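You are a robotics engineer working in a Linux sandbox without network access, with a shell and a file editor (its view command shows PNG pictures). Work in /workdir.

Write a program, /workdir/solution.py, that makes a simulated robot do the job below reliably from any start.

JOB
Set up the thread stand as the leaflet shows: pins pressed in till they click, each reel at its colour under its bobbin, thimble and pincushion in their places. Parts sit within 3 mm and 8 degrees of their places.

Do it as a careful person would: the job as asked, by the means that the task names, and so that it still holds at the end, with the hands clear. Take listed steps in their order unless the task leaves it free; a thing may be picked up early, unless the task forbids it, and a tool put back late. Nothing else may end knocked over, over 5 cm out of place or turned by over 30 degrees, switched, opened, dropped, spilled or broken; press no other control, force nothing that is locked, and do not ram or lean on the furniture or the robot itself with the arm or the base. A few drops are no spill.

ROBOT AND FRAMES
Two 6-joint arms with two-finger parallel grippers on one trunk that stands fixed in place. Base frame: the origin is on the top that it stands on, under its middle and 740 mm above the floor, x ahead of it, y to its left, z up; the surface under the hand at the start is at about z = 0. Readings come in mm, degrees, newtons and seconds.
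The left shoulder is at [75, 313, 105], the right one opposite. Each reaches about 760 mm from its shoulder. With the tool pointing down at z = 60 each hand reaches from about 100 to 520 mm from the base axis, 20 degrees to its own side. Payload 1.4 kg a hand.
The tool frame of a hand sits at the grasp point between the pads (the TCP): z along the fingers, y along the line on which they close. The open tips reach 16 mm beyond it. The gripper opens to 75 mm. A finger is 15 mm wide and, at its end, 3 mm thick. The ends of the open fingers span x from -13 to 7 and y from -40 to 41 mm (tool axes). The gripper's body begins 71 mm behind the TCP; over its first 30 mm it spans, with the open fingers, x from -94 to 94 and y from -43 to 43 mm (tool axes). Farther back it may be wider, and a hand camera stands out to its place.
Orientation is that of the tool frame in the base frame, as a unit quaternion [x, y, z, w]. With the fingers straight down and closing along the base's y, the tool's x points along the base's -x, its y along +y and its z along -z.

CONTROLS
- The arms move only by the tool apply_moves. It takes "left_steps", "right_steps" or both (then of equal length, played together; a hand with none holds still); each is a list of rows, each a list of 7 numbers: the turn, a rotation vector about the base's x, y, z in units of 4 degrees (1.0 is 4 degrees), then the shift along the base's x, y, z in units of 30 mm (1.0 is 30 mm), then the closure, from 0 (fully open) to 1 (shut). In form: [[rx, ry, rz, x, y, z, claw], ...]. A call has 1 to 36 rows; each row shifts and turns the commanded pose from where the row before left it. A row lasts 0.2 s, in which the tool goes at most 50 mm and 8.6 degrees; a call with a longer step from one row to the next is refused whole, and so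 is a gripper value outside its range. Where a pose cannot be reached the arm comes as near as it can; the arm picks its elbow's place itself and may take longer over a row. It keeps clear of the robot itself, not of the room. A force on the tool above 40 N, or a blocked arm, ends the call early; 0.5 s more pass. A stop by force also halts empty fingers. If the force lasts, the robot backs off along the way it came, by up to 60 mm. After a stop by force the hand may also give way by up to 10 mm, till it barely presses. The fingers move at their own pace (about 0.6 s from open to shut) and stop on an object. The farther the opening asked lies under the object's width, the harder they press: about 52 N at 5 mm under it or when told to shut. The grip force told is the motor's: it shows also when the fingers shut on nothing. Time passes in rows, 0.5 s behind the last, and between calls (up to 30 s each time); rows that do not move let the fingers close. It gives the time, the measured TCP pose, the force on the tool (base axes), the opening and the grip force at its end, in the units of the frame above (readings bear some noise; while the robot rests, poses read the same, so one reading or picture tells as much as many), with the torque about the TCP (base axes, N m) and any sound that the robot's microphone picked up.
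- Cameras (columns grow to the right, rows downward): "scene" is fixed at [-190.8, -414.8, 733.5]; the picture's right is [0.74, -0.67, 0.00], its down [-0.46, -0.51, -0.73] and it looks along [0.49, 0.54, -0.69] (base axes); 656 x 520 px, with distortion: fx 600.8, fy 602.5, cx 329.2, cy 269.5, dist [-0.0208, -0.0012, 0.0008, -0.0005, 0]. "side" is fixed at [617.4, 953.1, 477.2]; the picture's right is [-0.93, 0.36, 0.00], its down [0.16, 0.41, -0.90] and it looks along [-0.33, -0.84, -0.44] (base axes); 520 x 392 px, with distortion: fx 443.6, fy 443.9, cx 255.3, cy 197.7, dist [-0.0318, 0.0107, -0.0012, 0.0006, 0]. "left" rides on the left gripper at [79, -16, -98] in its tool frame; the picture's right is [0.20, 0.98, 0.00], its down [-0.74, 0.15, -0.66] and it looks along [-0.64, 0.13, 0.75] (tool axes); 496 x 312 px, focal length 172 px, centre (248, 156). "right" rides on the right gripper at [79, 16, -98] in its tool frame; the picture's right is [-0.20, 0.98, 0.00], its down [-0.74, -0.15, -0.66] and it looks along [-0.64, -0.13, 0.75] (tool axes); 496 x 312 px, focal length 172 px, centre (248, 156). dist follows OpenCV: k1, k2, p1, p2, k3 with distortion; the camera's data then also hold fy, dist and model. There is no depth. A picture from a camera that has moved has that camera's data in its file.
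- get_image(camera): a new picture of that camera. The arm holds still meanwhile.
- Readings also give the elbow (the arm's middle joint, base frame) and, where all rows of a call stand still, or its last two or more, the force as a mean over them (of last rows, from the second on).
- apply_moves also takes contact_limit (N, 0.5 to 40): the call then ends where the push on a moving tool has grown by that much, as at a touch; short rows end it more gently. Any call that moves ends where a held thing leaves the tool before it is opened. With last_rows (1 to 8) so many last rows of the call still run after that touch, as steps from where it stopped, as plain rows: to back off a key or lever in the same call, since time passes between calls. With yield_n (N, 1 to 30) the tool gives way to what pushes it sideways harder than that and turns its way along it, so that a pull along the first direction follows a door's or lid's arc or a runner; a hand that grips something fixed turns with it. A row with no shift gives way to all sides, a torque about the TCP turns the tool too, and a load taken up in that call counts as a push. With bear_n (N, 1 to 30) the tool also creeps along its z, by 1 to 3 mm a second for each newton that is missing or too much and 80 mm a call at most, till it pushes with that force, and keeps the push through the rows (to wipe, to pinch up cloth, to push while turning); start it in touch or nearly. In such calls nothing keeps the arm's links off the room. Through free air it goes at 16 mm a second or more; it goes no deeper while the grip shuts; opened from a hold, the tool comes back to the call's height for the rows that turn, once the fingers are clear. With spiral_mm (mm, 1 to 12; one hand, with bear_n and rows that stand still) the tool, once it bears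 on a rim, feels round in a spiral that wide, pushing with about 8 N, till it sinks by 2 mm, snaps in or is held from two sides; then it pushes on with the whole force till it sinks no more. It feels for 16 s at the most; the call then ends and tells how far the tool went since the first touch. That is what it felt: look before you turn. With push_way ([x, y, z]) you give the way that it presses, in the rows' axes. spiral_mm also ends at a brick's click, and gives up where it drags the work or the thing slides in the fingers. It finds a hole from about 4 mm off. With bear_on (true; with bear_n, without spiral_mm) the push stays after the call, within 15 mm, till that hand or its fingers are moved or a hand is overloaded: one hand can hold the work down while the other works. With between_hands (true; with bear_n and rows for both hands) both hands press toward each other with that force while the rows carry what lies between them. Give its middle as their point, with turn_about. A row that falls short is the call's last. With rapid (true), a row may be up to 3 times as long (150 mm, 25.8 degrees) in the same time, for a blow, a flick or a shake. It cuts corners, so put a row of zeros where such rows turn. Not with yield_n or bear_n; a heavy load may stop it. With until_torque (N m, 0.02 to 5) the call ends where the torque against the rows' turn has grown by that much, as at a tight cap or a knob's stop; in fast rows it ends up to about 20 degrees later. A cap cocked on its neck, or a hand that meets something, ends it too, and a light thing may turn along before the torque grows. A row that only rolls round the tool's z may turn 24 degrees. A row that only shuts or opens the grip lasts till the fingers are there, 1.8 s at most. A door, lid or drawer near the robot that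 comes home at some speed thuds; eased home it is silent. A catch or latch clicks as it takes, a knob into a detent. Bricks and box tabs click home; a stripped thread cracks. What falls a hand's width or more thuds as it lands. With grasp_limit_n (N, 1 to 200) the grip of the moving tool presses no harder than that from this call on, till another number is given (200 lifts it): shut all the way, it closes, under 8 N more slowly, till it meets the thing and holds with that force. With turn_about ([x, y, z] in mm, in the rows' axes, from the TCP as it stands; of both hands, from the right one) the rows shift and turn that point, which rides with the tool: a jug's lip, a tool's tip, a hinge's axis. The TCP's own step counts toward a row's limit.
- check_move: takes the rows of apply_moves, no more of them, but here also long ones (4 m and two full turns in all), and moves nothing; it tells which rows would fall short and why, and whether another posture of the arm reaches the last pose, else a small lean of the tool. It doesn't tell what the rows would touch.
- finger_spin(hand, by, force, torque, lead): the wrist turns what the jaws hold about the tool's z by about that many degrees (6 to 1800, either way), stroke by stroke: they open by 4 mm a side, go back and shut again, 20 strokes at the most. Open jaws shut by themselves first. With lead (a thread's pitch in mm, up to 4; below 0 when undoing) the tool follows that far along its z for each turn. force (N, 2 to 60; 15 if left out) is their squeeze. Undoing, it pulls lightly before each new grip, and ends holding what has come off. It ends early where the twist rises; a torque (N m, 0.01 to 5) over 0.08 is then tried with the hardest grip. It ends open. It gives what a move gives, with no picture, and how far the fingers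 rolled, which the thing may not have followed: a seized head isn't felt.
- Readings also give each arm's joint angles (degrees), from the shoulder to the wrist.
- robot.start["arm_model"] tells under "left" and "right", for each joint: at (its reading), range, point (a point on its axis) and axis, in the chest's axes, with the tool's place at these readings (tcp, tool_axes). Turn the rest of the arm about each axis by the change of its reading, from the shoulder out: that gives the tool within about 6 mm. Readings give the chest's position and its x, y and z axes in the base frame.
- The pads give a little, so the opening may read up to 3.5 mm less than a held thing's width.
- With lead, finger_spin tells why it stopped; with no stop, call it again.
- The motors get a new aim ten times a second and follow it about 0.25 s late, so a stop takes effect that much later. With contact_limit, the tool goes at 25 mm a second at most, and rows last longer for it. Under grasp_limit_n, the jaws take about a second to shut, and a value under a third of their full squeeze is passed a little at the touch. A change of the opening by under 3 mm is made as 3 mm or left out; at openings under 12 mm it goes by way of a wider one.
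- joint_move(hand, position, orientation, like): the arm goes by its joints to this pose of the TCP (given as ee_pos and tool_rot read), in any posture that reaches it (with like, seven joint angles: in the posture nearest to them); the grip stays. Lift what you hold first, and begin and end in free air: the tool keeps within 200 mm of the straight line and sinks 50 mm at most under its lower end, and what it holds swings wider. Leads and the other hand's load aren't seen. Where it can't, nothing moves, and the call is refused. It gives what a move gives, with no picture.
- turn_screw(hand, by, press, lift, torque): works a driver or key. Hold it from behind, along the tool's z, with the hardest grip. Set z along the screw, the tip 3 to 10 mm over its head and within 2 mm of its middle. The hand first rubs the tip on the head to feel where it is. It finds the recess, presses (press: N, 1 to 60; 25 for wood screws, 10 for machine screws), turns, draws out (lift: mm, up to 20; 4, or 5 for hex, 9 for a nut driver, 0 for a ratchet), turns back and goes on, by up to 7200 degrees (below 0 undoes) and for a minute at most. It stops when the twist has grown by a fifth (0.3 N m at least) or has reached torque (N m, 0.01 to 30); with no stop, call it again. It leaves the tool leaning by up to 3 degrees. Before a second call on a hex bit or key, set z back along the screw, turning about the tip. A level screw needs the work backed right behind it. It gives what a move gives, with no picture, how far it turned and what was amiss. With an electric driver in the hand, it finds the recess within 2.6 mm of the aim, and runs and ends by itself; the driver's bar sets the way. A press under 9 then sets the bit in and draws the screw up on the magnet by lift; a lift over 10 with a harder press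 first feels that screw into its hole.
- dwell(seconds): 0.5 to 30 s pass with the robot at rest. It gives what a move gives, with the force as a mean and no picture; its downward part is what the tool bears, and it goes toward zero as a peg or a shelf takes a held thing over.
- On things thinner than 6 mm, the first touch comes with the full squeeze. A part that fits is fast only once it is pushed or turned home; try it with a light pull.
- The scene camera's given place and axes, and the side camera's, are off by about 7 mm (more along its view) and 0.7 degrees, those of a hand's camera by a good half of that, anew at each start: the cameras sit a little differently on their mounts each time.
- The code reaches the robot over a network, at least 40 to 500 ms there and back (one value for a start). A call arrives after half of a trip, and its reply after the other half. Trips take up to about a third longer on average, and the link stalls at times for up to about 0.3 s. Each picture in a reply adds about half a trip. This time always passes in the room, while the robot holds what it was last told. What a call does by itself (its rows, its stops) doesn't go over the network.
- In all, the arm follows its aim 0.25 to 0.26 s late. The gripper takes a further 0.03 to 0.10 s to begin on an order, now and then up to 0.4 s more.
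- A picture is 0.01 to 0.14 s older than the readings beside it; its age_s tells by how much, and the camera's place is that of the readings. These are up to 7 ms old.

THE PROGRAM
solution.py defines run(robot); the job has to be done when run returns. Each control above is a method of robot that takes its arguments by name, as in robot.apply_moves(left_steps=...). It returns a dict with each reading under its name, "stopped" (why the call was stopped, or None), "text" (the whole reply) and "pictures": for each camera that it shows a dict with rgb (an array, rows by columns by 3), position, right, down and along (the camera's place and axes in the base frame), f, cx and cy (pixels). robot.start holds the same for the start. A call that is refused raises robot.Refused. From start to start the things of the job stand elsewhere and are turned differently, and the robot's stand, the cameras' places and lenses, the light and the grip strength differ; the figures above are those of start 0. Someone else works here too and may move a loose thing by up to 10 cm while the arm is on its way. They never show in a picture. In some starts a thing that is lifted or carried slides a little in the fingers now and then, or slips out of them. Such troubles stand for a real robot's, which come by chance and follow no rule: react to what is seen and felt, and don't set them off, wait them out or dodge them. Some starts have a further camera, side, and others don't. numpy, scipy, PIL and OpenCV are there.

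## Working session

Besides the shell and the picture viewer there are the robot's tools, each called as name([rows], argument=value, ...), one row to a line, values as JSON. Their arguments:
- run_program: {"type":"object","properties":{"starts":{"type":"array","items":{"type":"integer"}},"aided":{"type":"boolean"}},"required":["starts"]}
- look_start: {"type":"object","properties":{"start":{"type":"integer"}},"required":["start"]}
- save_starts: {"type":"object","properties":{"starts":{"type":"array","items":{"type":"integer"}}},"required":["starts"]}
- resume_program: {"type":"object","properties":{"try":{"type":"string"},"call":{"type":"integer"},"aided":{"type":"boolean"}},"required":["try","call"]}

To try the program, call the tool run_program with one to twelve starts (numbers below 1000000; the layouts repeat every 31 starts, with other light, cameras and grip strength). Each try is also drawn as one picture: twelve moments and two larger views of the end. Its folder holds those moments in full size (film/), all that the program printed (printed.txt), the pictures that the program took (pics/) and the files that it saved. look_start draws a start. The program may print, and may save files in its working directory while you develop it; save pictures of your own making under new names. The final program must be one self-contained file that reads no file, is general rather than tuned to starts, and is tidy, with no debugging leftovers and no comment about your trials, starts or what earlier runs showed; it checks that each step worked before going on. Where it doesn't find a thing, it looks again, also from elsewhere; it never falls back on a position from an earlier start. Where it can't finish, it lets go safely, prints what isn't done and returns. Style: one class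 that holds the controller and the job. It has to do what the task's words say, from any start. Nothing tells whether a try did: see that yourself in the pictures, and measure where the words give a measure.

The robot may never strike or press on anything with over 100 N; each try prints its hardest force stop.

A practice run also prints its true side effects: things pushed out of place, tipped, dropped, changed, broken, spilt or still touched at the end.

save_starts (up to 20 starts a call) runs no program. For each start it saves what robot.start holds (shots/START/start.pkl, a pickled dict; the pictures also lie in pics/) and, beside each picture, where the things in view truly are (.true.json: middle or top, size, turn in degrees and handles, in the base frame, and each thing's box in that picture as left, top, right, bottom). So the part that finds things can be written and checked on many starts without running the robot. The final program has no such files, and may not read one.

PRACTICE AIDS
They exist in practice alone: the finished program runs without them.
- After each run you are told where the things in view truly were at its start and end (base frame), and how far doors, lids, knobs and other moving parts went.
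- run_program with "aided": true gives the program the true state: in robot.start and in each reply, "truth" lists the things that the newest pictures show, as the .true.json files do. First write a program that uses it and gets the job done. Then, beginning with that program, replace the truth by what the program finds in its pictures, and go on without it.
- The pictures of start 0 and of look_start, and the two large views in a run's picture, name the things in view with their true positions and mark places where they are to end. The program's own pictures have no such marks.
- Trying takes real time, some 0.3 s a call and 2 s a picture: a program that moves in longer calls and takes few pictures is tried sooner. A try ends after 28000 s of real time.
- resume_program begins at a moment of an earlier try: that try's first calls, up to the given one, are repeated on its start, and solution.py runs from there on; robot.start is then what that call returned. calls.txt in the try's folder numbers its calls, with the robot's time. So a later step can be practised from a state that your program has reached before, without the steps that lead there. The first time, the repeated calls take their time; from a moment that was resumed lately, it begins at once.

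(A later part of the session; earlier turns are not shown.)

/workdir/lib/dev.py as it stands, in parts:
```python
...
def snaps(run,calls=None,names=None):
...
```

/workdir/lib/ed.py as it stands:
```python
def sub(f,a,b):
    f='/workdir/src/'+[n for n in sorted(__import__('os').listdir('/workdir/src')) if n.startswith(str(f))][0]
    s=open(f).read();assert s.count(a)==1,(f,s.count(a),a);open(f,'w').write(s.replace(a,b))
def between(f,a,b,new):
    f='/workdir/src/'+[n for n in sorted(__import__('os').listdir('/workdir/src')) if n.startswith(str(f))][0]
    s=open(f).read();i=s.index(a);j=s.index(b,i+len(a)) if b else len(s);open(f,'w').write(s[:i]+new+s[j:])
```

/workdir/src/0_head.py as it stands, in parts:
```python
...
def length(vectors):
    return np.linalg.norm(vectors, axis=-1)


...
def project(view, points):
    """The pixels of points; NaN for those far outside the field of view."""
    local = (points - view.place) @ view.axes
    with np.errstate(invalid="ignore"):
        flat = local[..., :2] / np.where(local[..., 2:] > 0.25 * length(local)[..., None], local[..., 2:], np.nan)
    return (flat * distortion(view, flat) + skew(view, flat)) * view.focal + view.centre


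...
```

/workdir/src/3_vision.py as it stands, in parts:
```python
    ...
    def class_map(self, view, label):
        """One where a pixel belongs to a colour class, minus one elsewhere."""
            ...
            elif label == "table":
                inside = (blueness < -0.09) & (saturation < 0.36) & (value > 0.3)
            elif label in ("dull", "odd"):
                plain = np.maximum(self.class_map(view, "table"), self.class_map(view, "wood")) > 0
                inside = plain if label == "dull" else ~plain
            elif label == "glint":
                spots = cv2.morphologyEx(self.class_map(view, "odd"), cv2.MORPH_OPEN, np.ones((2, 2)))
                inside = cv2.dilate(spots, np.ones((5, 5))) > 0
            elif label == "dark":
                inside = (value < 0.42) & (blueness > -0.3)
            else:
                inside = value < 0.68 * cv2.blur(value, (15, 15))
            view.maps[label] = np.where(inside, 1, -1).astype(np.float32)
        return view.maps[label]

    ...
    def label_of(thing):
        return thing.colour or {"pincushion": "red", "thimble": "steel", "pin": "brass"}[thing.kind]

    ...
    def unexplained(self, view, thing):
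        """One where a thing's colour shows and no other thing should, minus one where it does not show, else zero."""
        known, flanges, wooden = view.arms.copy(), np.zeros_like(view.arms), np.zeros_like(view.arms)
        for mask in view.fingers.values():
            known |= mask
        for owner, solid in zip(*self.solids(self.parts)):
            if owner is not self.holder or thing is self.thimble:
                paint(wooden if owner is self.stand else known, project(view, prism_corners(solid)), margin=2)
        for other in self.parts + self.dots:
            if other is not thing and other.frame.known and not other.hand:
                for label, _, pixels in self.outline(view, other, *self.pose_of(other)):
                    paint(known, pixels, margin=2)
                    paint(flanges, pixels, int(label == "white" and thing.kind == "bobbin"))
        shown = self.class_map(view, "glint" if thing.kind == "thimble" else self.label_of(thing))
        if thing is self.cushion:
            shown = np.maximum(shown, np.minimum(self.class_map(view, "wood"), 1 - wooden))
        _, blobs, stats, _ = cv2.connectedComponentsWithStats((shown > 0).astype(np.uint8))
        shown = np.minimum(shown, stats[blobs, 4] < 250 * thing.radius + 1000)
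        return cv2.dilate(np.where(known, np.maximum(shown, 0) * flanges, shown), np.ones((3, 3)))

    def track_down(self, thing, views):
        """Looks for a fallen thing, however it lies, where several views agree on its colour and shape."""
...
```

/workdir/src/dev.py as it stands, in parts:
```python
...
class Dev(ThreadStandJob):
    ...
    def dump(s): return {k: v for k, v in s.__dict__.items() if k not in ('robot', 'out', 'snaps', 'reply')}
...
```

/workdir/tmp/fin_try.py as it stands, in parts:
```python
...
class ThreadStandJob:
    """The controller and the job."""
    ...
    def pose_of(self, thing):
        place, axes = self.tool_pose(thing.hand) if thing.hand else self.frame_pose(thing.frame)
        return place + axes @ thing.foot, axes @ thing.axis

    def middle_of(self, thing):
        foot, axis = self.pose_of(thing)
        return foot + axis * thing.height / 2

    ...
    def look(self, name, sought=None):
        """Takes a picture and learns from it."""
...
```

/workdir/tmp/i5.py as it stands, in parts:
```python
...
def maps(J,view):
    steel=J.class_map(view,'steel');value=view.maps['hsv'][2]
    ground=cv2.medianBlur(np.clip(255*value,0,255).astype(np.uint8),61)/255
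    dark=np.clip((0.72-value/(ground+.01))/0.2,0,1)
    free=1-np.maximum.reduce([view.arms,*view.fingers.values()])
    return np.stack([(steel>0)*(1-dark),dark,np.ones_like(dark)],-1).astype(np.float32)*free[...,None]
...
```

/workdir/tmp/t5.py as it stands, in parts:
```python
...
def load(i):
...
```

run_program(starts=[320,321,322,323,324,325,326,327])

```text
start 320: the program ran to its end; ended at 1215 s after 487 calls; force stops 0; side effects: none; picture: runs/054_start320/film.png
truly, at the start (base frame, mm): thread stand middle [282.0, -131.0, 24.0], turned -39.0 degrees; red cotton reel middle [375.0, 202.0, 21.0], turned -143.0 degrees; red wound bobbin middle [111.0, -444.0, 6.0], turned 133.0 degrees; yellow cotton reel middle [213.0, 132.0, 21.0], turned 180.0 degrees; yellow wound bobbin middle [124.0, -490.0, 6.0], turned 65.0 degrees; green cotton reel middle [366.0, 268.0, 21.0], turned -46.0 degrees; green wound bobbin middle [166.0, -337.0, 6.0], turned -98.0 degrees; blue cotton reel middle [286.0, 109.0, 21.0], turned -60.0 degrees; blue wound bobbin middle [233.0, -391.0, 6.0], turned -100.0 degrees; purple cotton reel middle [438.0, 46.0, 21.0], turned 159.0 degrees; purple wound bobbin middle [186.0, -391.0, 6.0], turned 48.0 degrees; pink cotton reel middle [294.0, 286.0, 21.0], turned 100.0 degrees; pink wound bobbin middle [244.0, -348.0, 6.0], turned -111.0 degrees; steel thimble middle [355.0, 53.0, 11.0], turned 79.0 degrees; red pincushion middle [105.0, 90.0, 19.0], turned -128.0 degrees; brass reel pin middle [378.0, -344.0, 48.0], turned -92.0 degrees
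truly, at the end (base frame, mm): thread stand middle [282.0, -131.0, 24.0], turned -39.0 degrees; red cotton reel middle [375.0, 202.0, 21.0], turned -143.0 degrees; red wound bobbin middle [111.0, -444.0, 6.0], turned 133.0 degrees; yellow cotton reel middle [213.0, 132.0, 21.0], turned 180.0 degrees; yellow wound bobbin middle [124.0, -490.0, 6.0], turned 65.0 degrees; green cotton reel middle [366.0, 268.0, 21.0], turned -46.0 degrees; green wound bobbin middle [166.0, -337.0, 6.0], turned -98.0 degrees; blue cotton reel middle [286.0, 109.0, 21.0], turned -60.0 degrees; blue wound bobbin middle [233.0, -391.0, 6.0], turned -100.0 degrees; purple cotton reel middle [438.0, 46.0, 21.0], turned 159.0 degrees; purple wound bobbin middle [186.0, -391.0, 6.0], turned 48.0 degrees; pink cotton reel middle [294.0, 286.0, 21.0], turned 100.0 degrees; pink wound bobbin middle [244.0, -348.0, 6.0], turned -111.0 degrees; steel thimble middle [335.0, -222.0, 35.0], turned -42.0 degrees; red pincushion middle [105.0, 90.0, 19.0], turned -128.0 degrees; brass reel pin middle [378.0, -344.0, 48.0], turned -92.0 degrees
the thimble 110 75 True
the thimble 206 140 True
the thimble 364 120 True

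start 321: the program ran to its end; ended at 1179 s after 503 calls; force stops 0; side effects: none; picture: runs/054_start321/film.png
truly, at the start (base frame, mm): thread stand middle [340.0, 235.0, 24.0], turned -174.0 degrees; red cotton reel middle [450.0, 562.0, 21.0], turned 126.0 degrees; red wound bobbin middle [223.0, 40.0, 6.0], turned -168.0 degrees; yellow cotton reel middle [158.0, 414.0, 21.0], turned -107.0 degrees; yellow wound bobbin middle [305.0, -162.0, 6.0], turned -137.0 degrees; green cotton reel middle [341.0, 578.0, 21.0], turned 0.0 degrees; green wound bobbin middle [108.0, 164.0, 6.0], turned -128.0 degrees; blue cotton reel middle [366.0, 425.0, 21.0], turned 177.0 degrees; blue wound bobbin middle [166.0, 33.0, 6.0], turned -80.0 degrees; purple cotton reel middle [471.0, 446.0, 21.0], turned -42.0 degrees; purple wound bobbin middle [71.0, 26.0, 6.0], turned -33.0 degrees; pink cotton reel middle [170.0, 655.0, 21.0], turned -116.0 degrees; pink wound bobbin middle [285.0, 14.0, 6.0], turned 69.0 degrees; steel thimble middle [205.0, 488.0, 11.0], turned 138.0 degrees; red pincushion middle [93.0, 439.0, 19.0], turned -125.0 degrees; brass reel pin middle [370.0, 51.0, 48.0], turned -88.0 degrees
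truly, at the end (base frame, mm): thread stand middle [340.0, 235.0, 24.0], turned -174.0 degrees; red cotton reel middle [450.0, 562.0, 21.0], turned 126.0 degrees; red wound bobbin middle [223.0, 40.0, 6.0], turned -168.0 degrees; yellow cotton reel middle [158.0, 414.0, 21.0], turned -107.0 degrees; yellow wound bobbin middle [305.0, -162.0, 6.0], turned -137.0 degrees; green cotton reel middle [341.0, 578.0, 21.0], turned 0.0 degrees; green wound bobbin middle [108.0, 164.0, 6.0], turned -128.0 degrees; blue cotton reel middle [366.0, 425.0, 21.0], turned 177.0 degrees; blue wound bobbin middle [166.0, 33.0, 6.0], turned -80.0 degrees; purple cotton reel middle [471.0, 446.0, 21.0], turned -42.0 degrees; purple wound bobbin middle [71.0, 26.0, 6.0], turned -33.0 degrees; pink cotton reel middle [170.0, 655.0, 21.0], turned -116.0 degrees; pink wound bobbin middle [285.0, 14.0, 6.0], turned 69.0 degrees; steel thimble middle [317.0, 8.0, 9.0], turned 121.0 degrees; red pincushion middle [93.0, 439.0, 19.0], turned -125.0 degrees; brass reel pin middle [370.0, 51.0, 48.0], turned -88.0 degrees
the thimble 101 399 it is not to be seen

start 322: the program ran to its end; ended at 968 s after 436 calls; force stops 0; side effects: none; picture: runs/054_start322/film.png
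truly, at the start (base frame, mm): thread stand middle [241.0, 7.0, 24.0], turned 86.0 degrees; red cotton reel middle [358.0, 307.0, 21.0], turned -134.0 degrees; red wound bobbin middle [147.0, -335.0, 6.0], turned 12.0 degrees; yellow cotton reel middle [422.0, 251.0, 21.0], turned -74.0 degrees; yellow wound bobbin middle [266.0, -372.0, 6.0], turned -85.0 degrees; green cotton reel middle [440.0, 323.0, 21.0], turned -109.0 degrees; green wound bobbin middle [94.0, -59.0, 6.0], turned -162.0 degrees; blue cotton reel middle [158.0, 200.0, 21.0], turned 105.0 degrees; blue wound bobbin middle [196.0, -201.0, 6.0], turned -86.0 degrees; purple cotton reel middle [379.0, 169.0, 21.0], turned 68.0 degrees; purple wound bobbin middle [250.0, -311.0, 6.0], turned -2.0 degrees; pink cotton reel middle [377.0, 368.0, 21.0], turned -20.0 degrees; pink wound bobbin middle [360.0, -73.0, 6.0], turned 173.0 degrees; steel thimble middle [110.0, 111.0, 11.0], turned -113.0 degrees; red pincushion middle [191.0, 280.0, 19.0], turned -130.0 degrees; brass reel pin middle [355.0, -241.0, 48.0], turned -108.0 degrees
truly, at the end (base frame, mm): thread stand middle [241.0, 7.0, 24.0], turned 86.0 degrees; red cotton reel middle [358.0, 307.0, 21.0], turned -134.0 degrees; red wound bobbin middle [147.0, -335.0, 6.0], turned 12.0 degrees; yellow cotton reel middle [422.0, 251.0, 21.0], turned -74.0 degrees; yellow wound bobbin middle [266.0, -372.0, 6.0], turned -85.0 degrees; green cotton reel middle [440.0, 323.0, 21.0], turned -109.0 degrees; green wound bobbin middle [94.0, -59.0, 6.0], turned -162.0 degrees; blue cotton reel middle [158.0, 200.0, 21.0], turned 105.0 degrees; blue wound bobbin middle [196.0, -201.0, 6.0], turned -86.0 degrees; purple cotton reel middle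 [379.0, 169.0, 21.0], turned 68.0 degrees; purple wound bobbin middle [250.0, -311.0, 6.0], turned -2.0 degrees; pink cotton reel middle [377.0, 368.0, 21.0], turned -20.0 degrees; pink wound bobbin middle [360.0, -73.0, 6.0], turned 173.0 degrees; steel thimble middle [285.0, 101.0, 35.0], turned 67.0 degrees; red pincushion middle [191.0, 280.0, 19.0], turned -130.0 degrees; brass reel pin middle [355.0, -241.0, 48.0], turned -108.0 degrees
the thimble 97 131 True
the thimble 248 60 True
the thimble 327 107 True

start 323: the program ran to its end; ended at 1081 s after 491 calls; force stops 0; side effects: none; picture: runs/054_start323/film.png
truly, at the start (base frame, mm): thread stand middle [276.0, 126.0, 24.0], turned 82.0 degrees; red cotton reel middle [369.0, 416.0, 21.0], turned -74.0 degrees; red wound bobbin middle [93.0, -127.0, 6.0], turned -11.0 degrees; yellow cotton reel middle [347.0, 365.0, 21.0], turned -168.0 degrees; yellow wound bobbin middle [144.0, -224.0, 6.0], turned -159.0 degrees; green cotton reel middle [456.0, 503.0, 21.0], turned 169.0 degrees; green wound bobbin middle [101.0, 38.0, 6.0], turned -56.0 degrees; blue cotton reel middle [146.0, 271.0, 21.0], turned 93.0 degrees; blue wound bobbin middle [249.0, -130.0, 6.0], turned -111.0 degrees; purple cotton reel middle [455.0, 294.0, 21.0], turned -13.0 degrees; purple wound bobbin middle [87.0, -14.0, 6.0], turned 29.0 degrees; pink cotton reel middle [381.0, 496.0, 21.0], turned -174.0 degrees; pink wound bobbin middle [249.0, -75.0, 6.0], turned -112.0 degrees; steel thimble middle [274.0, 374.0, 11.0], turned -141.0 degrees; red pincushion middle [167.0, 431.0, 19.0], turned -99.0 degrees; brass reel pin middle [348.0, -77.0, 48.0], turned -80.0 degrees
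truly, at the end (base frame, mm): thread stand middle [276.0, 126.0, 24.0], turned 82.0 degrees; red cotton reel middle [369.0, 416.0, 21.0], turned -74.0 degrees; red wound bobbin middle [93.0, -127.0, 6.0], turned -11.0 degrees; yellow cotton reel middle [347.0, 365.0, 21.0], turned -168.0 degrees; yellow wound bobbin middle [144.0, -224.0, 6.0], turned -159.0 degrees; green cotton reel middle [456.0, 503.0, 21.0], turned 169.0 degrees; green wound bobbin middle [101.0, 38.0, 6.0], turned -56.0 degrees; blue cotton reel middle [146.0, 271.0, 21.0], turned 93.0 degrees; blue wound bobbin middle [249.0, -130.0, 6.0], turned -111.0 degrees; purple cotton reel middle [455.0, 294.0, 21.0], turned -13.0 degrees; purple wound bobbin middle [87.0, -14.0, 6.0], turned 29.0 degrees; pink cotton reel middle [381.0, 496.0, 21.0], turned -174.0 degrees; pink wound bobbin middle [249.0, -75.0, 6.0], turned -112.0 degrees; steel thimble middle [328.0, 217.0, 35.0], turned 105.0 degrees; red pincushion middle [167.0, 431.0, 19.0], turned -99.0 degrees; brass reel pin middle [348.0, -77.0, 48.0], turned -80.0 degrees
the thimble 97 130 True
the thimble 244 94 True
the thimble 356 133 True

start 324: the program ran to its end; ended at 1539 s after 644 calls; force stops 0; side effects: none; picture: runs/054_start324/film.png
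truly, at the start (base frame, mm): thread stand middle [256.0, 100.0, 24.0], turned 7.0 degrees; red cotton reel middle [377.0, 327.0, 21.0], turned -158.0 degrees; red wound bobbin middle [329.0, -321.0, 6.0], turned -23.0 degrees; yellow cotton reel middle [264.0, 386.0, 21.0], turned -35.0 degrees; yellow wound bobbin middle [209.0, -186.0, 6.0], turned 156.0 degrees; green cotton reel middle [486.0, 417.0, 21.0], turned 158.0 degrees; green wound bobbin middle [203.0, -38.0, 6.0], turned -12.0 degrees; blue cotton reel middle [410.0, 233.0, 21.0], turned -41.0 degrees; blue wound bobbin middle [328.0, -32.0, 6.0], turned -133.0 degrees; purple cotton reel middle [345.0, 278.0, 21.0], turned 91.0 degrees; purple wound bobbin middle [80.0, -52.0, 6.0], turned 168.0 degrees; pink cotton reel middle [292.0, 321.0, 21.0], turned -36.0 degrees; pink wound bobbin middle [265.0, -104.0, 6.0], turned 74.0 degrees; steel thimble middle [144.0, 271.0, 11.0], turned -53.0 degrees; red pincushion middle [203.0, 367.0, 19.0], turned -92.0 degrees; brass reel pin middle [400.0, -123.0, 48.0], turned -114.0 degrees
truly, at the end (base frame, mm): thread stand middle [256.0, 100.0, 24.0], turned 7.0 degrees; red cotton reel middle [377.0, 327.0, 21.0], turned -158.0 degrees; red wound bobbin middle [329.0, -321.0, 6.0], turned -23.0 degrees; yellow cotton reel middle [264.0, 386.0, 21.0], turned -35.0 degrees; yellow wound bobbin middle [209.0, -186.0, 6.0], turned 156.0 degrees; green cotton reel middle [486.0, 417.0, 21.0], turned 158.0 degrees; green wound bobbin middle [203.0, -38.0, 6.0], turned -12.0 degrees; blue cotton reel middle [410.0, 233.0, 21.0], turned -41.0 degrees; blue wound bobbin middle [328.0, -32.0, 6.0], turned -133.0 degrees; purple cotton reel middle [345.0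, 278.0, 21.0], turned 91.0 degrees; purple wound bobbin middle [80.0, -52.0, 6.0], turned 168.0 degrees; pink cotton reel middle [292.0, 321.0, 21.0], turned -36.0 degrees; pink wound bobbin middle [265.0, -104.0, 6.0], turned 74.0 degrees; steel thimble middle [144.0, -122.0, 11.0], turned -109.0 degrees; red pincushion middle [203.0, 367.0, 19.0], turned -92.0 degrees; brass reel pin middle [400.0, -123.0, 48.0], turned -114.0 degrees
the thimble 99 116 True
the thimble 244 397 it is not to be seen

start 325: the program ran to its end; ended at 1358 s after 580 calls; force stops 1, the hardest at 40 N; side effects: none; picture: runs/054_start325/film.png
truly, at the start (base frame, mm): thread stand middle [224.0, 28.0, 24.0], turned -12.0 degrees; red cotton reel middle [542.0, 229.0, 21.0], turned 104.0 degrees; red wound bobbin middle [154.0, -328.0, 6.0], turned 9.0 degrees; yellow cotton reel middle [257.0, 281.0, 21.0], turned -96.0 degrees; yellow wound bobbin middle [269.0, -330.0, 6.0], turned 87.0 degrees; green cotton reel middle [371.0, 320.0, 21.0], turned 6.0 degrees; green wound bobbin middle [248.0, -218.0, 6.0], turned 150.0 degrees; blue cotton reel middle [419.0, 130.0, 21.0], turned 149.0 degrees; blue wound bobbin middle [329.0, -186.0, 6.0], turned 123.0 degrees; purple cotton reel middle [345.0, 196.0, 21.0], turned 60.0 degrees; purple wound bobbin middle [306.0, -289.0, 6.0], turned -128.0 degrees; pink cotton reel middle [434.0, 298.0, 21.0], turned -5.0 degrees; pink wound bobbin middle [203.0, -126.0, 6.0], turned 78.0 degrees; steel thimble middle [296.0, 231.0, 11.0], turned -58.0 degrees; red pincushion middle [195.0, 323.0, 19.0], turned -64.0 degrees; brass reel pin middle [384.0, -234.0, 48.0], turned -80.0 degrees
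truly, at the end (base frame, mm): thread stand middle [224.0, 28.0, 24.0], turned -12.0 degrees; red cotton reel middle [542.0, 229.0, 21.0], turned 104.0 degrees; red wound bobbin middle [154.0, -328.0, 6.0], turned 9.0 degrees; yellow cotton reel middle [326.0, 346.0, 21.0], turned -99.0 degrees; yellow wound bobbin middle [269.0, -330.0, 6.0], turned 87.0 degrees; green cotton reel middle [371.0, 320.0, 21.0], turned 6.0 degrees; green wound bobbin middle [248.0, -218.0, 6.0], turned 150.0 degrees; blue cotton reel middle [419.0, 130.0, 21.0], turned 149.0 degrees; blue wound bobbin middle [329.0, -186.0, 6.0], turned 123.0 degrees; purple cotton reel middle [345.0, 196.0, 21.0], turned 60.0 degrees; purple wound bobbin middle [306.0, -289.0, 6.0], turned -128.0 degrees; pink cotton reel middle [434.0, 298.0, 21.0], turned -5.0 degrees; pink wound bobbin middle [203.0, -126.0, 6.0], turned 78.0 degrees; steel thimble middle [110.0, -35.0, 8.0], turned -102.0 degrees; red pincushion middle [195.0, 323.0, 19.0], turned -64.0 degrees; brass reel pin middle [384.0, -234.0, 48.0], turned -80.0 degrees
the thimble 95 95 True
the thimble 208 369 the fingers do not get to it

start 326: the program ran to its end; ended at 1137 s after 501 calls; force stops 0; side effects: none; picture: runs/054_start326/film.png
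truly, at the start (base frame, mm): thread stand middle [315.0, -5.0, 24.0], turned 177.0 degrees; red cotton reel middle [330.0, 169.0, 21.0], turned -118.0 degrees; red wound bobbin middle [324.0, -263.0, 6.0], turned -163.0 degrees; yellow cotton reel middle [250.0, 287.0, 21.0], turned -115.0 degrees; yellow wound bobbin middle [233.0, -335.0, 6.0], turned 99.0 degrees; green cotton reel middle [484.0, 326.0, 21.0], turned 79.0 degrees; green wound bobbin middle [190.0, -318.0, 6.0], turned 33.0 degrees; blue cotton reel middle [252.0, 165.0, 21.0], turned 28.0 degrees; blue wound bobbin middle [340.0, -195.0, 6.0], turned 141.0 degrees; purple cotton reel middle [346.0, 292.0, 21.0], turned 118.0 degrees; purple wound bobbin middle [212.0, -173.0, 6.0], turned 45.0 degrees; pink cotton reel middle [125.0, 395.0, 21.0], turned -176.0 degrees; pink wound bobbin middle [163.0, -147.0, 6.0], turned -14.0 degrees; steel thimble middle [58.0, 123.0, 11.0], turned -122.0 degrees; red pincushion middle [160.0, 289.0, 19.0], turned -60.0 degrees; brass reel pin middle [404.0, -214.0, 48.0], turned -95.0 degrees
truly, at the end (base frame, mm): thread stand middle [315.0, -5.0, 24.0], turned 177.0 degrees; red cotton reel middle [330.0, 169.0, 21.0], turned -118.0 degrees; red wound bobbin middle [324.0, -263.0, 6.0], turned -163.0 degrees; yellow cotton reel middle [250.0, 287.0, 21.0], turned -115.0 degrees; yellow wound bobbin middle [233.0, -335.0, 6.0], turned 99.0 degrees; green cotton reel middle [484.0, 326.0, 21.0], turned 79.0 degrees; green wound bobbin middle [190.0, -318.0, 6.0], turned 33.0 degrees; blue cotton reel middle [252.0, 165.0, 21.0], turned 28.0 degrees; blue wound bobbin middle [340.0, -195.0, 6.0], turned 141.0 degrees; purple cotton reel middle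 [346.0, 292.0, 21.0], turned 118.0 degrees; purple wound bobbin middle [212.0, -173.0, 6.0], turned 45.0 degrees; pink cotton reel middle [125.0, 395.0, 21.0], turned -176.0 degrees; pink wound bobbin middle [163.0, -147.0, 6.0], turned -14.0 degrees; steel thimble middle [193.0, -87.0, 9.0], turned -122.0 degrees; red pincushion middle [160.0, 289.0, 19.0], turned -60.0 degrees; brass reel pin middle [404.0, -214.0, 48.0], turned -95.0 degrees
the thimble 99 399 it is not to be seen

start 327: the program ran to its end; ended at 1395 s after 574 calls; force stops 0; side effects: none; picture: runs/054_start327/film.png
truly, at the start (base frame, mm): thread stand middle [258.0, -180.0, 24.0], turned 91.0 degrees; red cotton reel middle [441.0, 141.0, 21.0], turned -3.0 degrees; red wound bobbin middle [102.0, -631.0, 6.0], turned -58.0 degrees; yellow cotton reel middle [348.0, 64.0, 21.0], turned -86.0 degrees; yellow wound bobbin middle [282.0, -598.0, 6.0], turned -42.0 degrees; green cotton reel middle [513.0, 179.0, 21.0], turned 30.0 degrees; green wound bobbin middle [108.0, -365.0, 6.0], turned 134.0 degrees; blue cotton reel middle [256.0, 0.0, 21.0], turned 5.0 degrees; blue wound bobbin middle [150.0, -422.0, 6.0], turned -61.0 degrees; purple cotton reel middle [459.0, -148.0, 21.0], turned -161.0 degrees; purple wound bobbin middle [196.0, -430.0, 6.0], turned 67.0 degrees; pink cotton reel middle [227.0, 135.0, 21.0], turned 167.0 degrees; pink wound bobbin middle [274.0, -391.0, 6.0], turned 80.0 degrees; steel thimble middle [98.0, -101.0, 11.0], turned 154.0 degrees; red pincushion middle [115.0, 82.0, 19.0], turned -78.0 degrees; brass reel pin middle [384.0, -333.0, 48.0], turned -96.0 degrees
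truly, at the end (base frame, mm): thread stand middle [258.0, -180.0, 24.0], turned 91.0 degrees; red cotton reel middle [441.0, 141.0, 21.0], turned -3.0 degrees; red wound bobbin middle [102.0, -631.0, 6.0], turned -58.0 degrees; yellow cotton reel middle [348.0, 64.0, 21.0], turned -86.0 degrees; yellow wound bobbin middle [282.0, -598.0, 6.0], turned -42.0 degrees; green cotton reel middle [513.0, 179.0, 21.0], turned 30.0 degrees; green wound bobbin middle [108.0, -365.0, 6.0], turned 134.0 degrees; blue cotton reel middle [256.0, 0.0, 21.0], turned 5.0 degrees; blue wound bobbin middle [150.0, -422.0, 6.0], turned -61.0 degrees; purple cotton reel middle [459.0, -148.0, 21.0], turned -161.0 degrees; purple wound bobbin middle [196.0, -430.0, 6.0], turned 67.0 degrees; pink wound bobbin middle [274.0, -391.0, 6.0], turned 80.0 degrees; steel thimble middle [294.0, -83.0, 35.0], turned 47.0 degrees; red pincushion middle [115.0, 82.0, 19.0], turned -78.0 degrees; brass reel pin middle [384.0, -333.0, 48.0], turned -96.0 degrees; brass reel pin middle [379.0, -383.0, 48.0], turned -96.0 degrees
the thimble 116 198 True
the thimble 352 68 True
the thimble 454 117 True
```

```bash
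cd /workdir; for s in 321 324 325 326; do echo == $s; grep -n -E "DROP|track|TROUBLE|aside|plan " runs/054_start$s/notes.txt | cut -d: -f2- | cut -c1-170 | awk -v s=$s '/DROP/{n++} (s==324||s==325)&&n>=2 || (s==321||s==326)&&n>=1' | head -26; done
```

```text
== 321
#97 DROP the thimble [170.31 -80.61 110.72] [0.73 0.42 0.54]
#99 TROUBLE RuntimeError('dropped') None thud
#115 track the thimble [302.82 293.29  24.67] [0.0, np.float64(-0.1)] [302.82 293.29  24.67] [0. 0. 1.]
#115 track the thimble [348.99 423.23  27.11] [0.0, np.float64(0.1)] [371.93 416.6   11.33] [ 0.3   0.95 -0.07]
#115 track the thimble [456.67 441.96   4.31] [0.0, np.float64(-0.0)] [456.67 441.96   4.31] [0. 0. 1.]
#115 track the thimble [226.17  49.21  18.24] [0.0, np.float64(-0.0)] [226.17  49.21  18.24] [0. 0. 1.]
#115 track the thimble [363.57 398.37   4.71] [0.0, np.float64(0.1)] [367.38 416.93  10.24] [-0.56  0.83 -0.07]
#115 track the thimble [299.55 253.06  55.24] [0.0, np.float64(-1.9)] [299.55 253.06  55.24] [0. 0. 1.]
#115 track the thimble [312.47 494.34  54.26] [0.0, np.float64(-14.2)] [312.47 494.34  54.26] [0. 0. 1.]
#115 track the thimble [299.57 146.52 108.8 ] [np.float32(0.6), np.float64(-122.6)] [297.89 128.75 112.55] [-0.01  0.    1.  ]
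#178 track the thimble [378.63 305.39  31.15] [0.0, np.float64(-1.9)] [378.63 305.39  31.15] [0. 0. 1.]
#178 track the thimble [444.42 312.    30.24] [0.0, np.float64(-1.9)] [444.42 312.    30.24] [0. 0. 1.]
#178 track the thimble [ 320.55 -165.41   17.03] [0.0, np.float64(-0.0)] [ 320.55 -165.41   17.03] [0. 0. 1.]
#178 track the thimble [317.23 292.56  31.36] [0.0, np.float64(-2.7)] [317.23 292.56  31.36] [0. 0. 1.]
#178 track the thimble [451.19 237.4   54.77] [np.float32(0.7), np.float64(0.0)] [473.52 232.66  57.9 ] [-0. -0.  1.]
#178 track the thimble [380.96 429.65  49.89] [0.0, np.float64(-8.5)] [380.96 429.65  49.89] [0. 0. 1.]
#178 track the thimble [388.35 230.23  54.23] [0.0, np.float64(-1.9)] [388.35 230.23  54.23] [0. 0. 1.]
#178 track the thimble [346.12 426.15  21.17] [0.0, np.float64(0.1)] [367.39 418.51  10.23] [-0.8   0.6  -0.07]
#215 track the thimble [318.51 295.55  27.14] [0.0, np.float64(-1.8)] [318.51 295.55  27.14] [0. 0. 1.]
#215 track the thimble [385.83 302.01  25.56] [0.0, np.float64(-1.3)] [385.83 302.01  25.56] [0. 0. 1.]
#215 track the thimble [459.04 237.21  48.28] [0.0, np.float64(-0.3)] [459.04 237.21  48.28] [0. 0. 1.]
#215 track the thimble [325.28 218.07  54.  ] [0.0, np.float64(-1.9)] [325.28 218.07  54.  ] [0. 0. 1.]
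#215 track the thimble [444.69 310.98  28.23] [0.0, np.float64(-0.9)] [444.69 310.98  28.23] [0. 0. 1.]
#215 track the thimble [346.84 429.29   9.69] [0.0, np.float64(0.0)] [365.24 432.87   9.9 ] [-0.5   0.86 -0.07]
#215 track the thimble [428.3  565.53  21.11] [0.0, np.float64(-0.0)] [428.3  565.53  21.11] [0. 0. 1.]
#215 track the thimble [343.25 428.82  43.44] [0.0, np.float64(-5.9)] [343.25 428.82  43.44] [0. 0. 1.]
== 324
#239 DROP the thimble [ 168.5  -130.47   90.77] [-0.75  0.17  0.64]
#241 TROUBLE RuntimeError('dropped') None 
#259 track the thimble [317.85 -20.25   7.25] [0.0, np.float64(0.2)] [328.29 -32.32   9.97] [ 0.63  0.77 -0.07]
#259 track the thimble [277.71  39.3   31.86] [0.0, np.float64(0.4)] [278.88  16.97  34.61] [ 0.13  0.99 -0.07]
#259 track the thimble [331.7  -51.78  11.65] [0.0, np.float64(0.2)] [325.74 -36.36   9.63] [-0.59 -0.81 -0.07]
#259 track the thimble [217.42  26.73  43.1 ] [0.0, np.float64(0.3)] [223.27  20.16  30.06] [ 0.06  1.   -0.07]
#259 track the thimble [158.48  16.18  44.42] [0.0, np.float64(-0.1)] [158.48  16.18  44.42] [0. 0. 1.]
#259 track the thimble [ 64.95 -58.86  13.16] [0.0, np.float64(0.4)] [ 76.91 -55.17  10.45] [ 0.26 -0.96 -0.07]
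#259 track the thimble [322.83 283.78  16.82] [0.0, np.float64(-0.0)] [322.83 283.78  16.82] [0. 0. 1.]
#259 track the thimble [ 89.91 -43.63  16.29] [0.0, np.float64(0.3)] [ 75.48 -50.8   10.34] [-0.44  0.89 -0.07]
#320 track the thimble [335.29 -38.66  19.26] [0.0, np.float64(0.3)] [325.02 -37.46   8.99] [-0.55 -0.83 -0.07]
#320 track the thimble [284.37  43.26  30.63] [0.0, np.float64(1.3)] [300.13  18.38  29.72] [ 0.11  0.99 -0.07]
#320 track the thimble [394.73 246.23  29.73] [0.0, np.float64(-0.2)] [394.73 246.23  29.73] [0. 0. 1.]
#320 track the thimble [327.32 285.05   9.42] [0.0, np.float64(0.2)] [338.36 270.27   9.96] [-0.36 -0.93 -0.07]
#320 track the thimble [ 205.88 -199.39   15.11] [0.0, np.float64(-0.0)] [ 205.88 -199.39   15.11] [0. 0. 1.]
#320 track the thimble [ 336.53 -324.92   21.21] [0.0, np.float64(0.0)] [ 327.15 -321.75    9.83] [ 0.45 -0.89 -0.07]
#320 track the thimble [397.34 218.47   6.23] [0.0, np.float64(0.4)] [403.91 226.52  10.58] [ 0.21  0.98 -0.07]
#320 track the thimble [ 69.05 -64.33  15.29] [0.0, np.float64(0.4)] [ 74.74 -56.65  10.38] [-0.92  0.38 -0.07]
#363 track the thimble [329.59 -50.17  11.36] [0.0, np.float64(0.0)] [331.31 -32.19   9.66] [ 0.8  -0.59 -0.07]
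#363 track the thimble [ 202.68 -201.31   12.49] [0.0, np.float64(-0.0)] [ 202.68 -201.31   12.49] [0. 0. 1.]
#363 track the thimble [387.9  227.5   10.82] [0.0, np.float64(0.1)] [406.34 225.15   9.85] [-0.98  0.18 -0.07]
#363 track the thimble [327.74 -18.62   3.39] [0.0, np.float64(0.1)] [331.09 -29.45  10.14] [ 0.97 -0.23 -0.07]
#363 track the thimble [293.51  31.94  16.17] [0.0, np.float64(-0.1)] [293.51  31.94  16.17] [0. 0. 1.]
#363 track the thimble [158.14  16.02  15.53] [0.0, np.float64(-0.0)] [158.14  16.02  15.53] [0. 0. 1.]
#363 track the thimble [224.53  22.88  13.15] [0.0, np.float64(-0.1)] [224.53  22.88  13.15] [0. 0. 1.]
#363 track the thimble [192.8  -48.72  13.4 ] [0.0, np.float64(-0.0)] [192.8  -48.72  13.4 ] [0. 0. 1.]
== 325
#204 DROP the thimble [ 318.37 -133.16   89.2 ] [-0.75  0.49  0.44]
#206 TROUBLE RuntimeError('dropped') None 
#220 track the thimble [327.   187.19   7.55] [0.0, np.float64(0.0)] [346.28 187.55   9.92] [-0.1  -0.99 -0.07]
#220 track the thimble [336.72 170.38  69.88] [0.0, np.float64(-33.6)] [336.72 170.38  69.88] [0. 0. 1.]
#220 track the thimble [306.22 336.57  16.25] [0.0, np.float64(-0.0)] [306.22 336.57  16.25] [0. 0. 1.]
#220 track the thimble [321.84 179.89  39.85] [0.0, np.float64(-3.2)] [321.84 179.89  39.85] [0. 0. 1.]
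#220 track the thimble [ 339.65 -176.2     8.63] [0.0, np.float64(0.5)] [ 331.45 -188.12    9.59] [-0.99  0.11 -0.07]
#220 track the thimble [235.95 -31.55   4.44] [0.0, np.float64(-0.0)] [235.95 -31.55   4.44] [0. 0. 1.]
#220 track the thimble [115.01 -38.11   8.04] [np.float32(0.8), np.float64(2.5)] [116.95 -32.18   9.4 ] [-0.  0. -1.]
#220 track the thimble [350.93 310.76   4.56] [0.0, np.float64(0.1)] [363.41 311.96  10.18] [-0.88 -0.47 -0.07]
#243 TROUBLE RuntimeError('no hand can take it') None 
#246 plan the thimble 56.55 left [ 0.  0. -1.] [0. 0. 1.] 28 [116.95 -32.18  22.  ] [ 0.  0. -1.]
#250 TROUBLE RuntimeError('it is not where it was seen') None 
#252 plan the thimble 64.35 left [ 0.  0. -1.] [0. 0. 1.] 28 [116.95 -32.18  22.  ] [ 0.  0. -1.]
#256 TROUBLE RuntimeError('it is not where it was seen') None 
#259 plan the thimble 71.21 left [ 0.  0. -1.] [0. 0. 1.] 28 [116.95 -32.18  22.  ] [ 0.  0. -1.]
#262 TROUBLE RuntimeError('it is not where it was seen') None 
#264 plan the thimble 79.56 left [ 0.  0. -1.] [0. 0. 1.] 28 [116.95 -32.18  22.  ] [ 0.  0. -1.]
#268 TROUBLE RuntimeError('it is not where it was seen') None 
#270 plan the thimble 86.47 left [ 0.  0. -1.] [0. 0. 1.] 28 [116.95 -32.18  22.  ] [ 0.  0. -1.]
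#274 TROUBLE RuntimeError('it is not where it was seen') None 
#277 plan the thimble 95.20 left [ 0.  0. -1.] [0. 0. 1.] 28 [116.95 -32.18  22.  ] [ 0.  0. -1.]
#280 TROUBLE RuntimeError('it is not where it was seen') None 
#282 plan the thimble 102.67 left [ 0.  0. -1.] [0. 0. 1.] 28 [116.95 -32.18  22.  ] [ 0.  0. -1.]
#286 TROUBLE RuntimeError('it is not where it was seen') None 
#288 plan the thimble 110.69 left [ 0.  0. -1.] [0. 0. 1.] 28 [116.95 -32.18  22.  ] [ 0.  0. -1.]
== 326
#95 DROP the thimble [ 315.35 -152.05   97.71] [-0.69  0.36  0.63]
#97 TROUBLE RuntimeError('dropped') None thud
#111 track the thimble [ 355.94 -186.05    4.29] [0.0, np.float64(0.6)] [ 342.91 -198.01    9.24] [-0.79  0.61 -0.07]
#111 track the thimble [326.46 290.49   6.24] [0.0, np.float64(-0.0)] [326.46 290.49   6.24] [0. 0. 1.]
#111 track the thimble [ 341.51 -210.37   16.17] [0.0, np.float64(0.6)] [ 347.05 -200.74    9.8 ] [-0.3  -0.95 -0.07]
#111 track the thimble [326.9  283.25  36.55] [0.0, np.float64(-1.4)] [326.9  283.25  36.55] [0. 0. 1.]
#111 track the thimble [ 336.89 -191.9    46.48] [0.0, np.float64(-7.0)] [ 336.89 -191.9    46.48] [0. 0. 1.]
#111 track the thimble [265.53 324.65  37.07] [0.0, np.float64(-1.7)] [265.53 324.65  37.07] [0. 0. 1.]
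#111 track the thimble [226.74 283.32   9.2 ] [0.0, np.float64(-0.0)] [226.74 283.32   9.2 ] [0. 0. 1.]
#111 track the thimble [ 327.03 -186.67    7.33] [0.0, np.float64(0.4)] [ 343.08 -197.36    9.94] [-0.96  0.28 -0.07]
#174 track the thimble [ 352.07 -196.39   18.66] [0.0, np.float64(0.3)] [ 345.76 -197.25    9.46] [ 0.98 -0.17 -0.07]
#174 track the thimble [468.73 333.15   3.15] [0.0, np.float64(-0.0)] [468.73 333.15   3.15] [0. 0. 1.]
#174 track the thimble [294.58  57.51  34.16] [0.0, np.float64(-2.1)] [294.58  57.51  34.16] [0. 0. 1.]
#174 track the thimble [ 337.05 -261.29   15.52] [0.0, np.float64(-0.0)] [ 337.05 -261.29   15.52] [0. 0. 1.]
#174 track the thimble [342.42 174.24  49.29] [0.0, np.float64(-8.4)] [342.42 174.24  49.29] [0. 0. 1.]
#174 track the thimble [357.84 295.15  51.04] [0.0, np.float64(-8.7)] [357.84 295.15  51.04] [0. 0. 1.]
#174 track the thimble [329.22 302.81  11.68] [0.0, np.float64(0.1)] [346.29 288.12   9.8 ] [ 0.45  0.89 -0.07]
#174 track the thimble [362.97  55.75  30.13] [0.0, np.float64(-1.9)] [362.97  55.75  30.13] [0. 0. 1.]
#213 track the thimble [ 355.89 -192.5     9.29] [0.0, np.float64(0.1)] [ 338.69 -189.1    10.18] [ 0.47  0.88 -0.07]
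#213 track the thimble [ 334.78 -186.5    33.95] [0.0, np.float64(-0.8)] [ 334.78 -186.5    33.95] [0. 0. 1.]
#213 track the thimble [290.13  67.52  35.28] [0.0, np.float64(-2.2)] [290.13  67.52  35.28] [0. 0. 1.]
#213 track the thimble [298.13 -11.45  48.75] [0.0, np.float64(-1.5)] [298.13 -11.45  48.75] [0. 0. 1.]
#213 track the thimble [237.55 301.66   3.36] [0.0, np.float64(-0.0)] [237.55 301.66   3.36] [0. 0. 1.]
#213 track the thimble [ 179.97 -143.94    7.8 ] [0.0, np.float64(-0.0)] [ 179.97 -143.94    7.8 ] [0. 0. 1.]
#213 track the thimble [425.68  58.97  21.73] [0.0, np.float64(-0.0)] [425.68  58.97  21.73] [0. 0. 1.]
#213 track the thimble [361.2   63.26  24.87] [0.0, np.float64(-0.0)] [361.2   63.26  24.87] [0. 0. 1.]
```

```bash
cd /workdir && cat > tmp/i7.py <<'E'
import sys,re;sys.path[:0]=['/workdir/lib']
from dev import *
cases=[('054_321',99,115,(317,8,9)),('054_321',115,178,(317,8,9)),('054_324',241,259,(144,-122,11)),('054_324',259,320,(144,-122,11)),('054_325',206,220,(110,-35,8)),('054_326',97,111,(193,-87,9)),('054_326',111,174,(193,-87,9))]
out=[]
for run,a,b,tr in cases:
    vs=[]
    for J,name,pic in snaps(run,range(a,b+1)):
        v=J.look(name);vs.append(v)
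    for v in vs: v.image=v.image.astype(np.float16)
    d=dict(J.__dict__);d.pop('robot');out.append((run,b,np.array(tr,float),d,vs));print(run,b,len(vs),[v.name[0] for v in vs])
pickle.dump(out,open('tmp/thim2.pkl','wb'))
E
python tmp/i7.py; cat > tmp/i8.py <<'E'
import sys,re;sys.path[:0]=['/workdir/lib']
from dev import *
rows=[]
for run,b,tr,d,vs in pickle.load(open('tmp/thim2.pkl','rb')):
    J=ThreadStandJob.__new__(ThreadStandJob);J.__dict__=d;ims=[]
    for v in vs: v.image=v.image.astype(np.float32)
    vs=[v for v in vs if (np.abs(project(v,tr)-v.size/2)<v.size/2).all()]
    vs.sort(key=lambda v:length(tr-v.place)/v.focal[0])
    for v in vs[:7]:
        px=project(v,tr);R=20;o=(px-R).astype(int);m=J.unexplained(v,J.thimble)
        cr=lambda im:cv2.resize(cv2.warpAffine(im,np.c_[np.eye(2),-o],(2*R,2*R)),(120,120),interpolation=cv2.INTER_NEAREST)
        ims+=[cr(np.clip(v.image,0,255).astype(np.uint8)),cr(np.dstack([127+120*m]*3).astype(np.uint8))]
    ims+=[np.zeros((120,120,3),np.uint8)]*14
    rows.append(np.concatenate(ims[:14],1))
cv2.imwrite('tmp/a.png',np.concatenate(rows)[...,::-1])
E
python tmp/i8.py
```

```text
054_321 115 5 ['r', 'r', 'r', 's', 's']
054_321 178 20 ['s', 'l', 'l', 'l', 'l', 'l', 'l', 'l', 'l', 'l', 'l', 'l', 'r', 'r', 'r', 'r', 'r', 'r', 's', 's']
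054_324 259 5 ['r', 'r', 'r', 's', 's']
054_324 320 19 ['s', 'l', 'l', 'l', 'l', 'l', 'l', 'l', 'l', 'r', 'r', 'r', 'r', 'r', 'r', 'r', 'r', 's', 's']
054_325 220 5 ['r', 'r', 'r', 's', 's']
054_326 111 5 ['r', 'r', 'r', 's', 's']
054_326 174 20 ['s', 'l', 'l', 'l', 'l', 'l', 'l', 'l', 'l', 'l', 'r', 'r', 'r', 'r', 'r', 'r', 'r', 'r', 's', 's']
```

View /workdir/tmp/a.png

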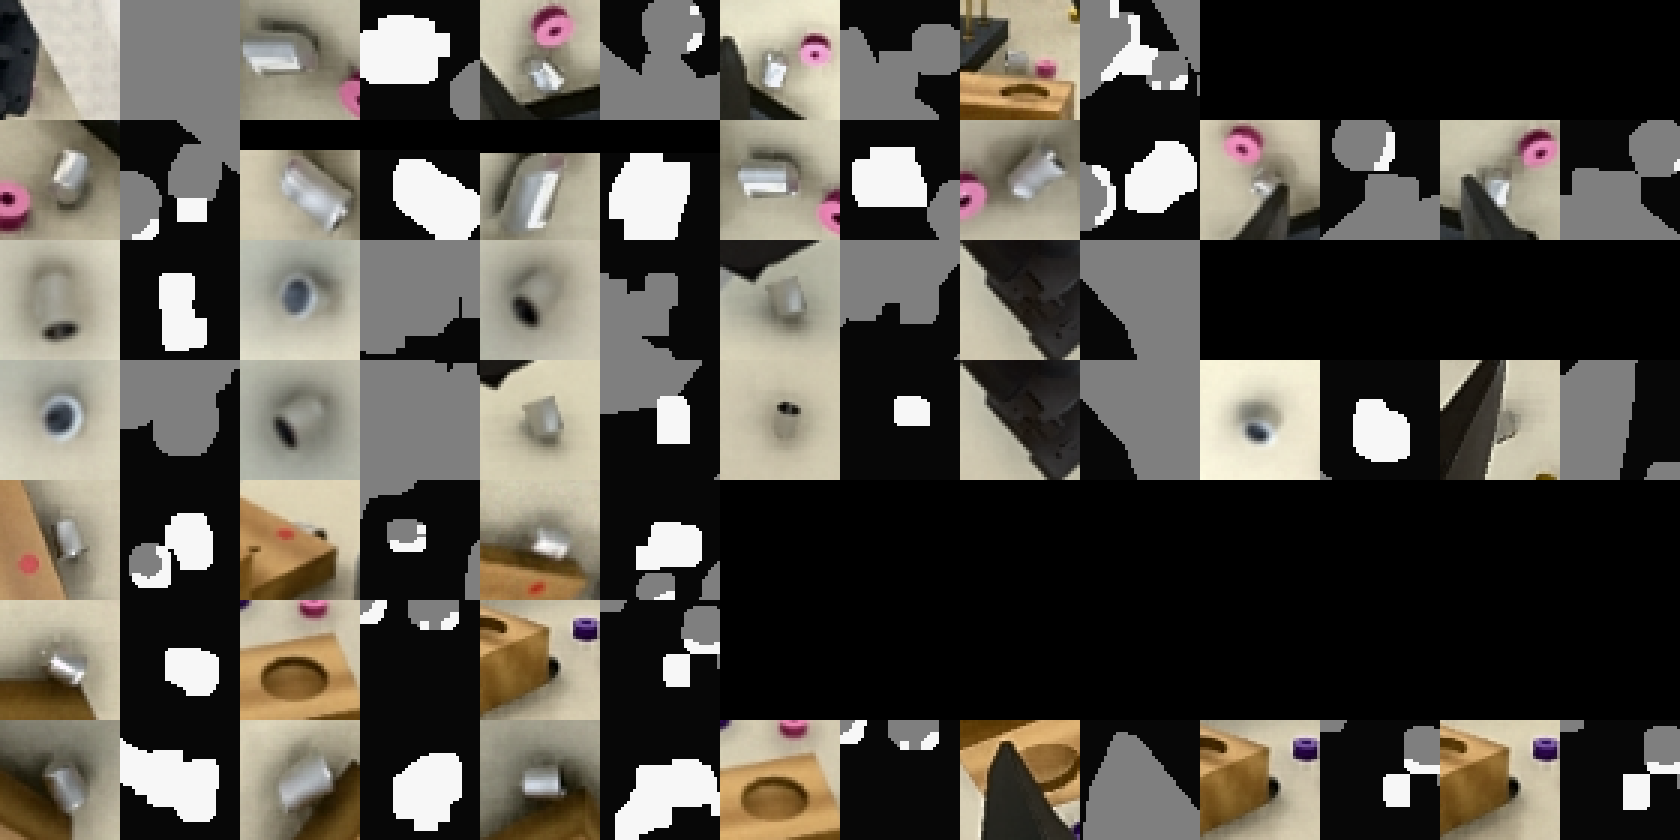

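```bash
cd /workdir && PYTHONPATH=lib python - <<'E'
from ed import *
sub('3_vision','''            elif label == "dark":
''','''            elif label == "gleam":
                tint, grey = (np.clip(level, 0, 255).astype(np.uint8) for level in (400 * blueness + 150, 255 * value))
                bluer = (tint > cv2.medianBlur(tint, 41) + 18.0) & (self.class_map(view, "steel") > 0)
                inside = bluer | (grey < 0.6 * cv2.medianBlur(grey, 41)) & (saturation < 0.4)
            elif label == "dark":
''')
sub('3_vision','''        shown = self.class_map(view, "glint" if thing.kind == "thimble" else self.label_of(thing))
        if thing is self.cushion:
''','''        shown = self.class_map(view, "gleam" if thing is self.thimble else self.label_of(thing))
        if thing is self.thimble:
            known = cv2.dilate(known, np.ones((5, 5)))
            shown = cv2.dilate(cv2.morphologyEx(np.where(known, -1, shown), cv2.MORPH_OPEN, np.ones((2, 2))), None)
        elif thing is self.cushion:
''')
E
cat > tmp/i9.py <<'E'
import sys,re;sys.path[:0]=['/workdir/lib']
from dev import *
def go(tag,tr,d,vs):
    J=ThreadStandJob.__new__(ThreadStandJob);J.__dict__=d;log=[]
    for v in vs: v.image=v.image.astype(np.float32)
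    J.note=lambda *w:log.append(w);t=J.thimble;t.hand=None;t0=time.time()
    ok=J.track_down(t,vs);mid=J.middle_of(t)
    rank=[k for k,w in enumerate(log) if length((w[2]-tr)[:2])<18]
    s='%s n%d rank %s %s'%(tag,len(log),rank[:1],'ax %.0f err %.0f sc %.1f'%(J.pose_of(t)[1][2],length((mid-tr)[:2]),max(max(w[3]) for w in log)) if ok else 'NONE')
    for v in vs: v.maps.clear();v.image=None
    return s
for run,b,tr,d,vs in pickle.load(open('tmp/thim2.pkl','rb')): print(go('%s %d'%(run,b),tr,d,vs))
if len(sys.argv)>1:
  res=pickle.load(open('tmp/thim_res.pkl','rb'))
  for k,(c,d,vs) in enumerate(pickle.load(open('tmp/thim.pkl','rb'))):
    if k in {9,17,18,19,45,47,66,26,27,28,33,34,35,36,37,38,39,40,52,53}: continue
    p,q=res[k];print(go(str(k),(p if p.score>.6*q.score else q).middle,d,vs),end=' ;; ' if k%3<2 else '\n')
E
python tmp/i9.py 1
```

```text
054_321 115 n8 rank [0] ax 0 err 7 sc 3.0
054_321 178 n1 rank [0] ax 0 err 5 sc 5.4
054_324 259 n1 rank [0] ax -1 err 8 sc 5.2
054_324 320 n1 rank [0] ax -1 err 9 sc 6.0
054_325 220 n8 rank [0] ax -1 err 8 sc 2.7
054_326 111 n8 rank [] NONE
054_326 174 n1 rank [] ax 0 err 869 sc 5.4
0 n1 rank [0] ax 0 err 0 sc 6.5 ;; 1 n1 rank [0] ax 0 err 0 sc 6.4 ;; 2 n8 rank [0] ax 1 err 0 sc 4.5
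3 n8 rank [0] ax 1 err 0 sc 4.4 ;; 4 n8 rank [0] ax 1 err 0 sc 4.4 ;; 5 n1 rank [0] ax 0 err 0 sc 5.4
6 n1 rank [0] ax 0 err 0 sc 5.9 ;; 7 n8 rank [0] ax 0 err 3 sc 3.2 ;; 8 n1 rank [0] ax 0 err 1 sc 4.7
10 n1 rank [0] ax 0 err 0 sc 4.7 ;; 11 n1 rank [0] ax 0 err 1 sc 5.0
12 n1 rank [0] ax 0 err 0 sc 5.6 ;; 13 n1 rank [0] ax 0 err 0 sc 5.0 ;; 14 n8 rank [0] ax 1 err 0 sc 3.7
15 n1 rank [0] ax 0 err 0 sc 4.8 ;; 16 n8 rank [0] ax 1 err 1 sc 2.8 ;; 20 n8 rank [0] ax 0 err 0 sc 3.7
21 n1 rank [0] ax 0 err 0 sc 4.6 ;; 22 n2 rank [1] ax -1 err 0 sc 6.6 ;; 23 n8 rank [1] ax 0 err 0 sc 3.7
24 n1 rank [0] ax 0 err 0 sc 4.8 ;; 25 n1 rank [0] ax -1 err 0 sc 6.7 ;; 29 n1 rank [0] ax -1 err 0 sc 7.8
30 n1 rank [0] ax -1 err 0 sc 9.5 ;; 31 n1 rank [0] ax 0 err 0 sc 6.0 ;; 32 n1 rank [0] ax -1 err 0 sc 9.2
41 n1 rank [0] ax -1 err 0 sc 9.3
42 n1 rank [0] ax 0 err 0 sc 6.2 ;; 43 n8 rank [0] ax 0 err 0 sc 3.8 ;; 44 n1 rank [0] ax 0 err 0 sc 5.5
46 n8 rank [0] ax 1 err 1 sc 2.8 ;; 48 n1 rank [0] ax 0 err 1 sc 5.6 ;; 49 n1 rank [0] ax -1 err 0 sc 9.9 ;; 50 n1 rank [0] ax -1 err 0 sc 9.8
51 n1 rank [0] ax 0 err 0 sc 8.2 ;; 54 n1 rank [0] ax 0 err 0 sc 8.4 ;; 55 n1 rank [0] ax 0 err 0 sc 8.2 ;; 56 n1 rank [0] ax 0 err 0 sc 5.0
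57 n1 rank [0] ax 0 err 0 sc 6.4 ;; 58 n1 rank [0] ax 0 err 1 sc 7.0 ;; 59 n1 rank [0] ax 0 err 0 sc 6.6
60 n1 rank [0] ax -1 err 0 sc 8.7 ;; 61 n1 rank [0] ax -1 err 0 sc 9.1 ;; 62 n1 rank [0] ax 0 err 0 sc 6.2
63 n1 rank [0] ax 0 err 0 sc 5.3 ;; 64 n1 rank [0] ax 0 err 1 sc 5.4 ;; 65 n1 rank [0] ax 0 err 0 sc 6.1
67 n8 rank [0] ax 0 err 0 sc 4.0 ;; 68 n1 rank [0] ax 0 err 0 sc 7.1
69 n1 rank [0] ax 0 err 0 sc 4.6 ;; 70 n1 rank [0] ax 0 err 0 sc 5.3 ;; 71 n1 rank [0] ax 0 err 0 sc 5.4
72 n8 rank [0] ax 1 err 0 sc 3.6 ;; 
```

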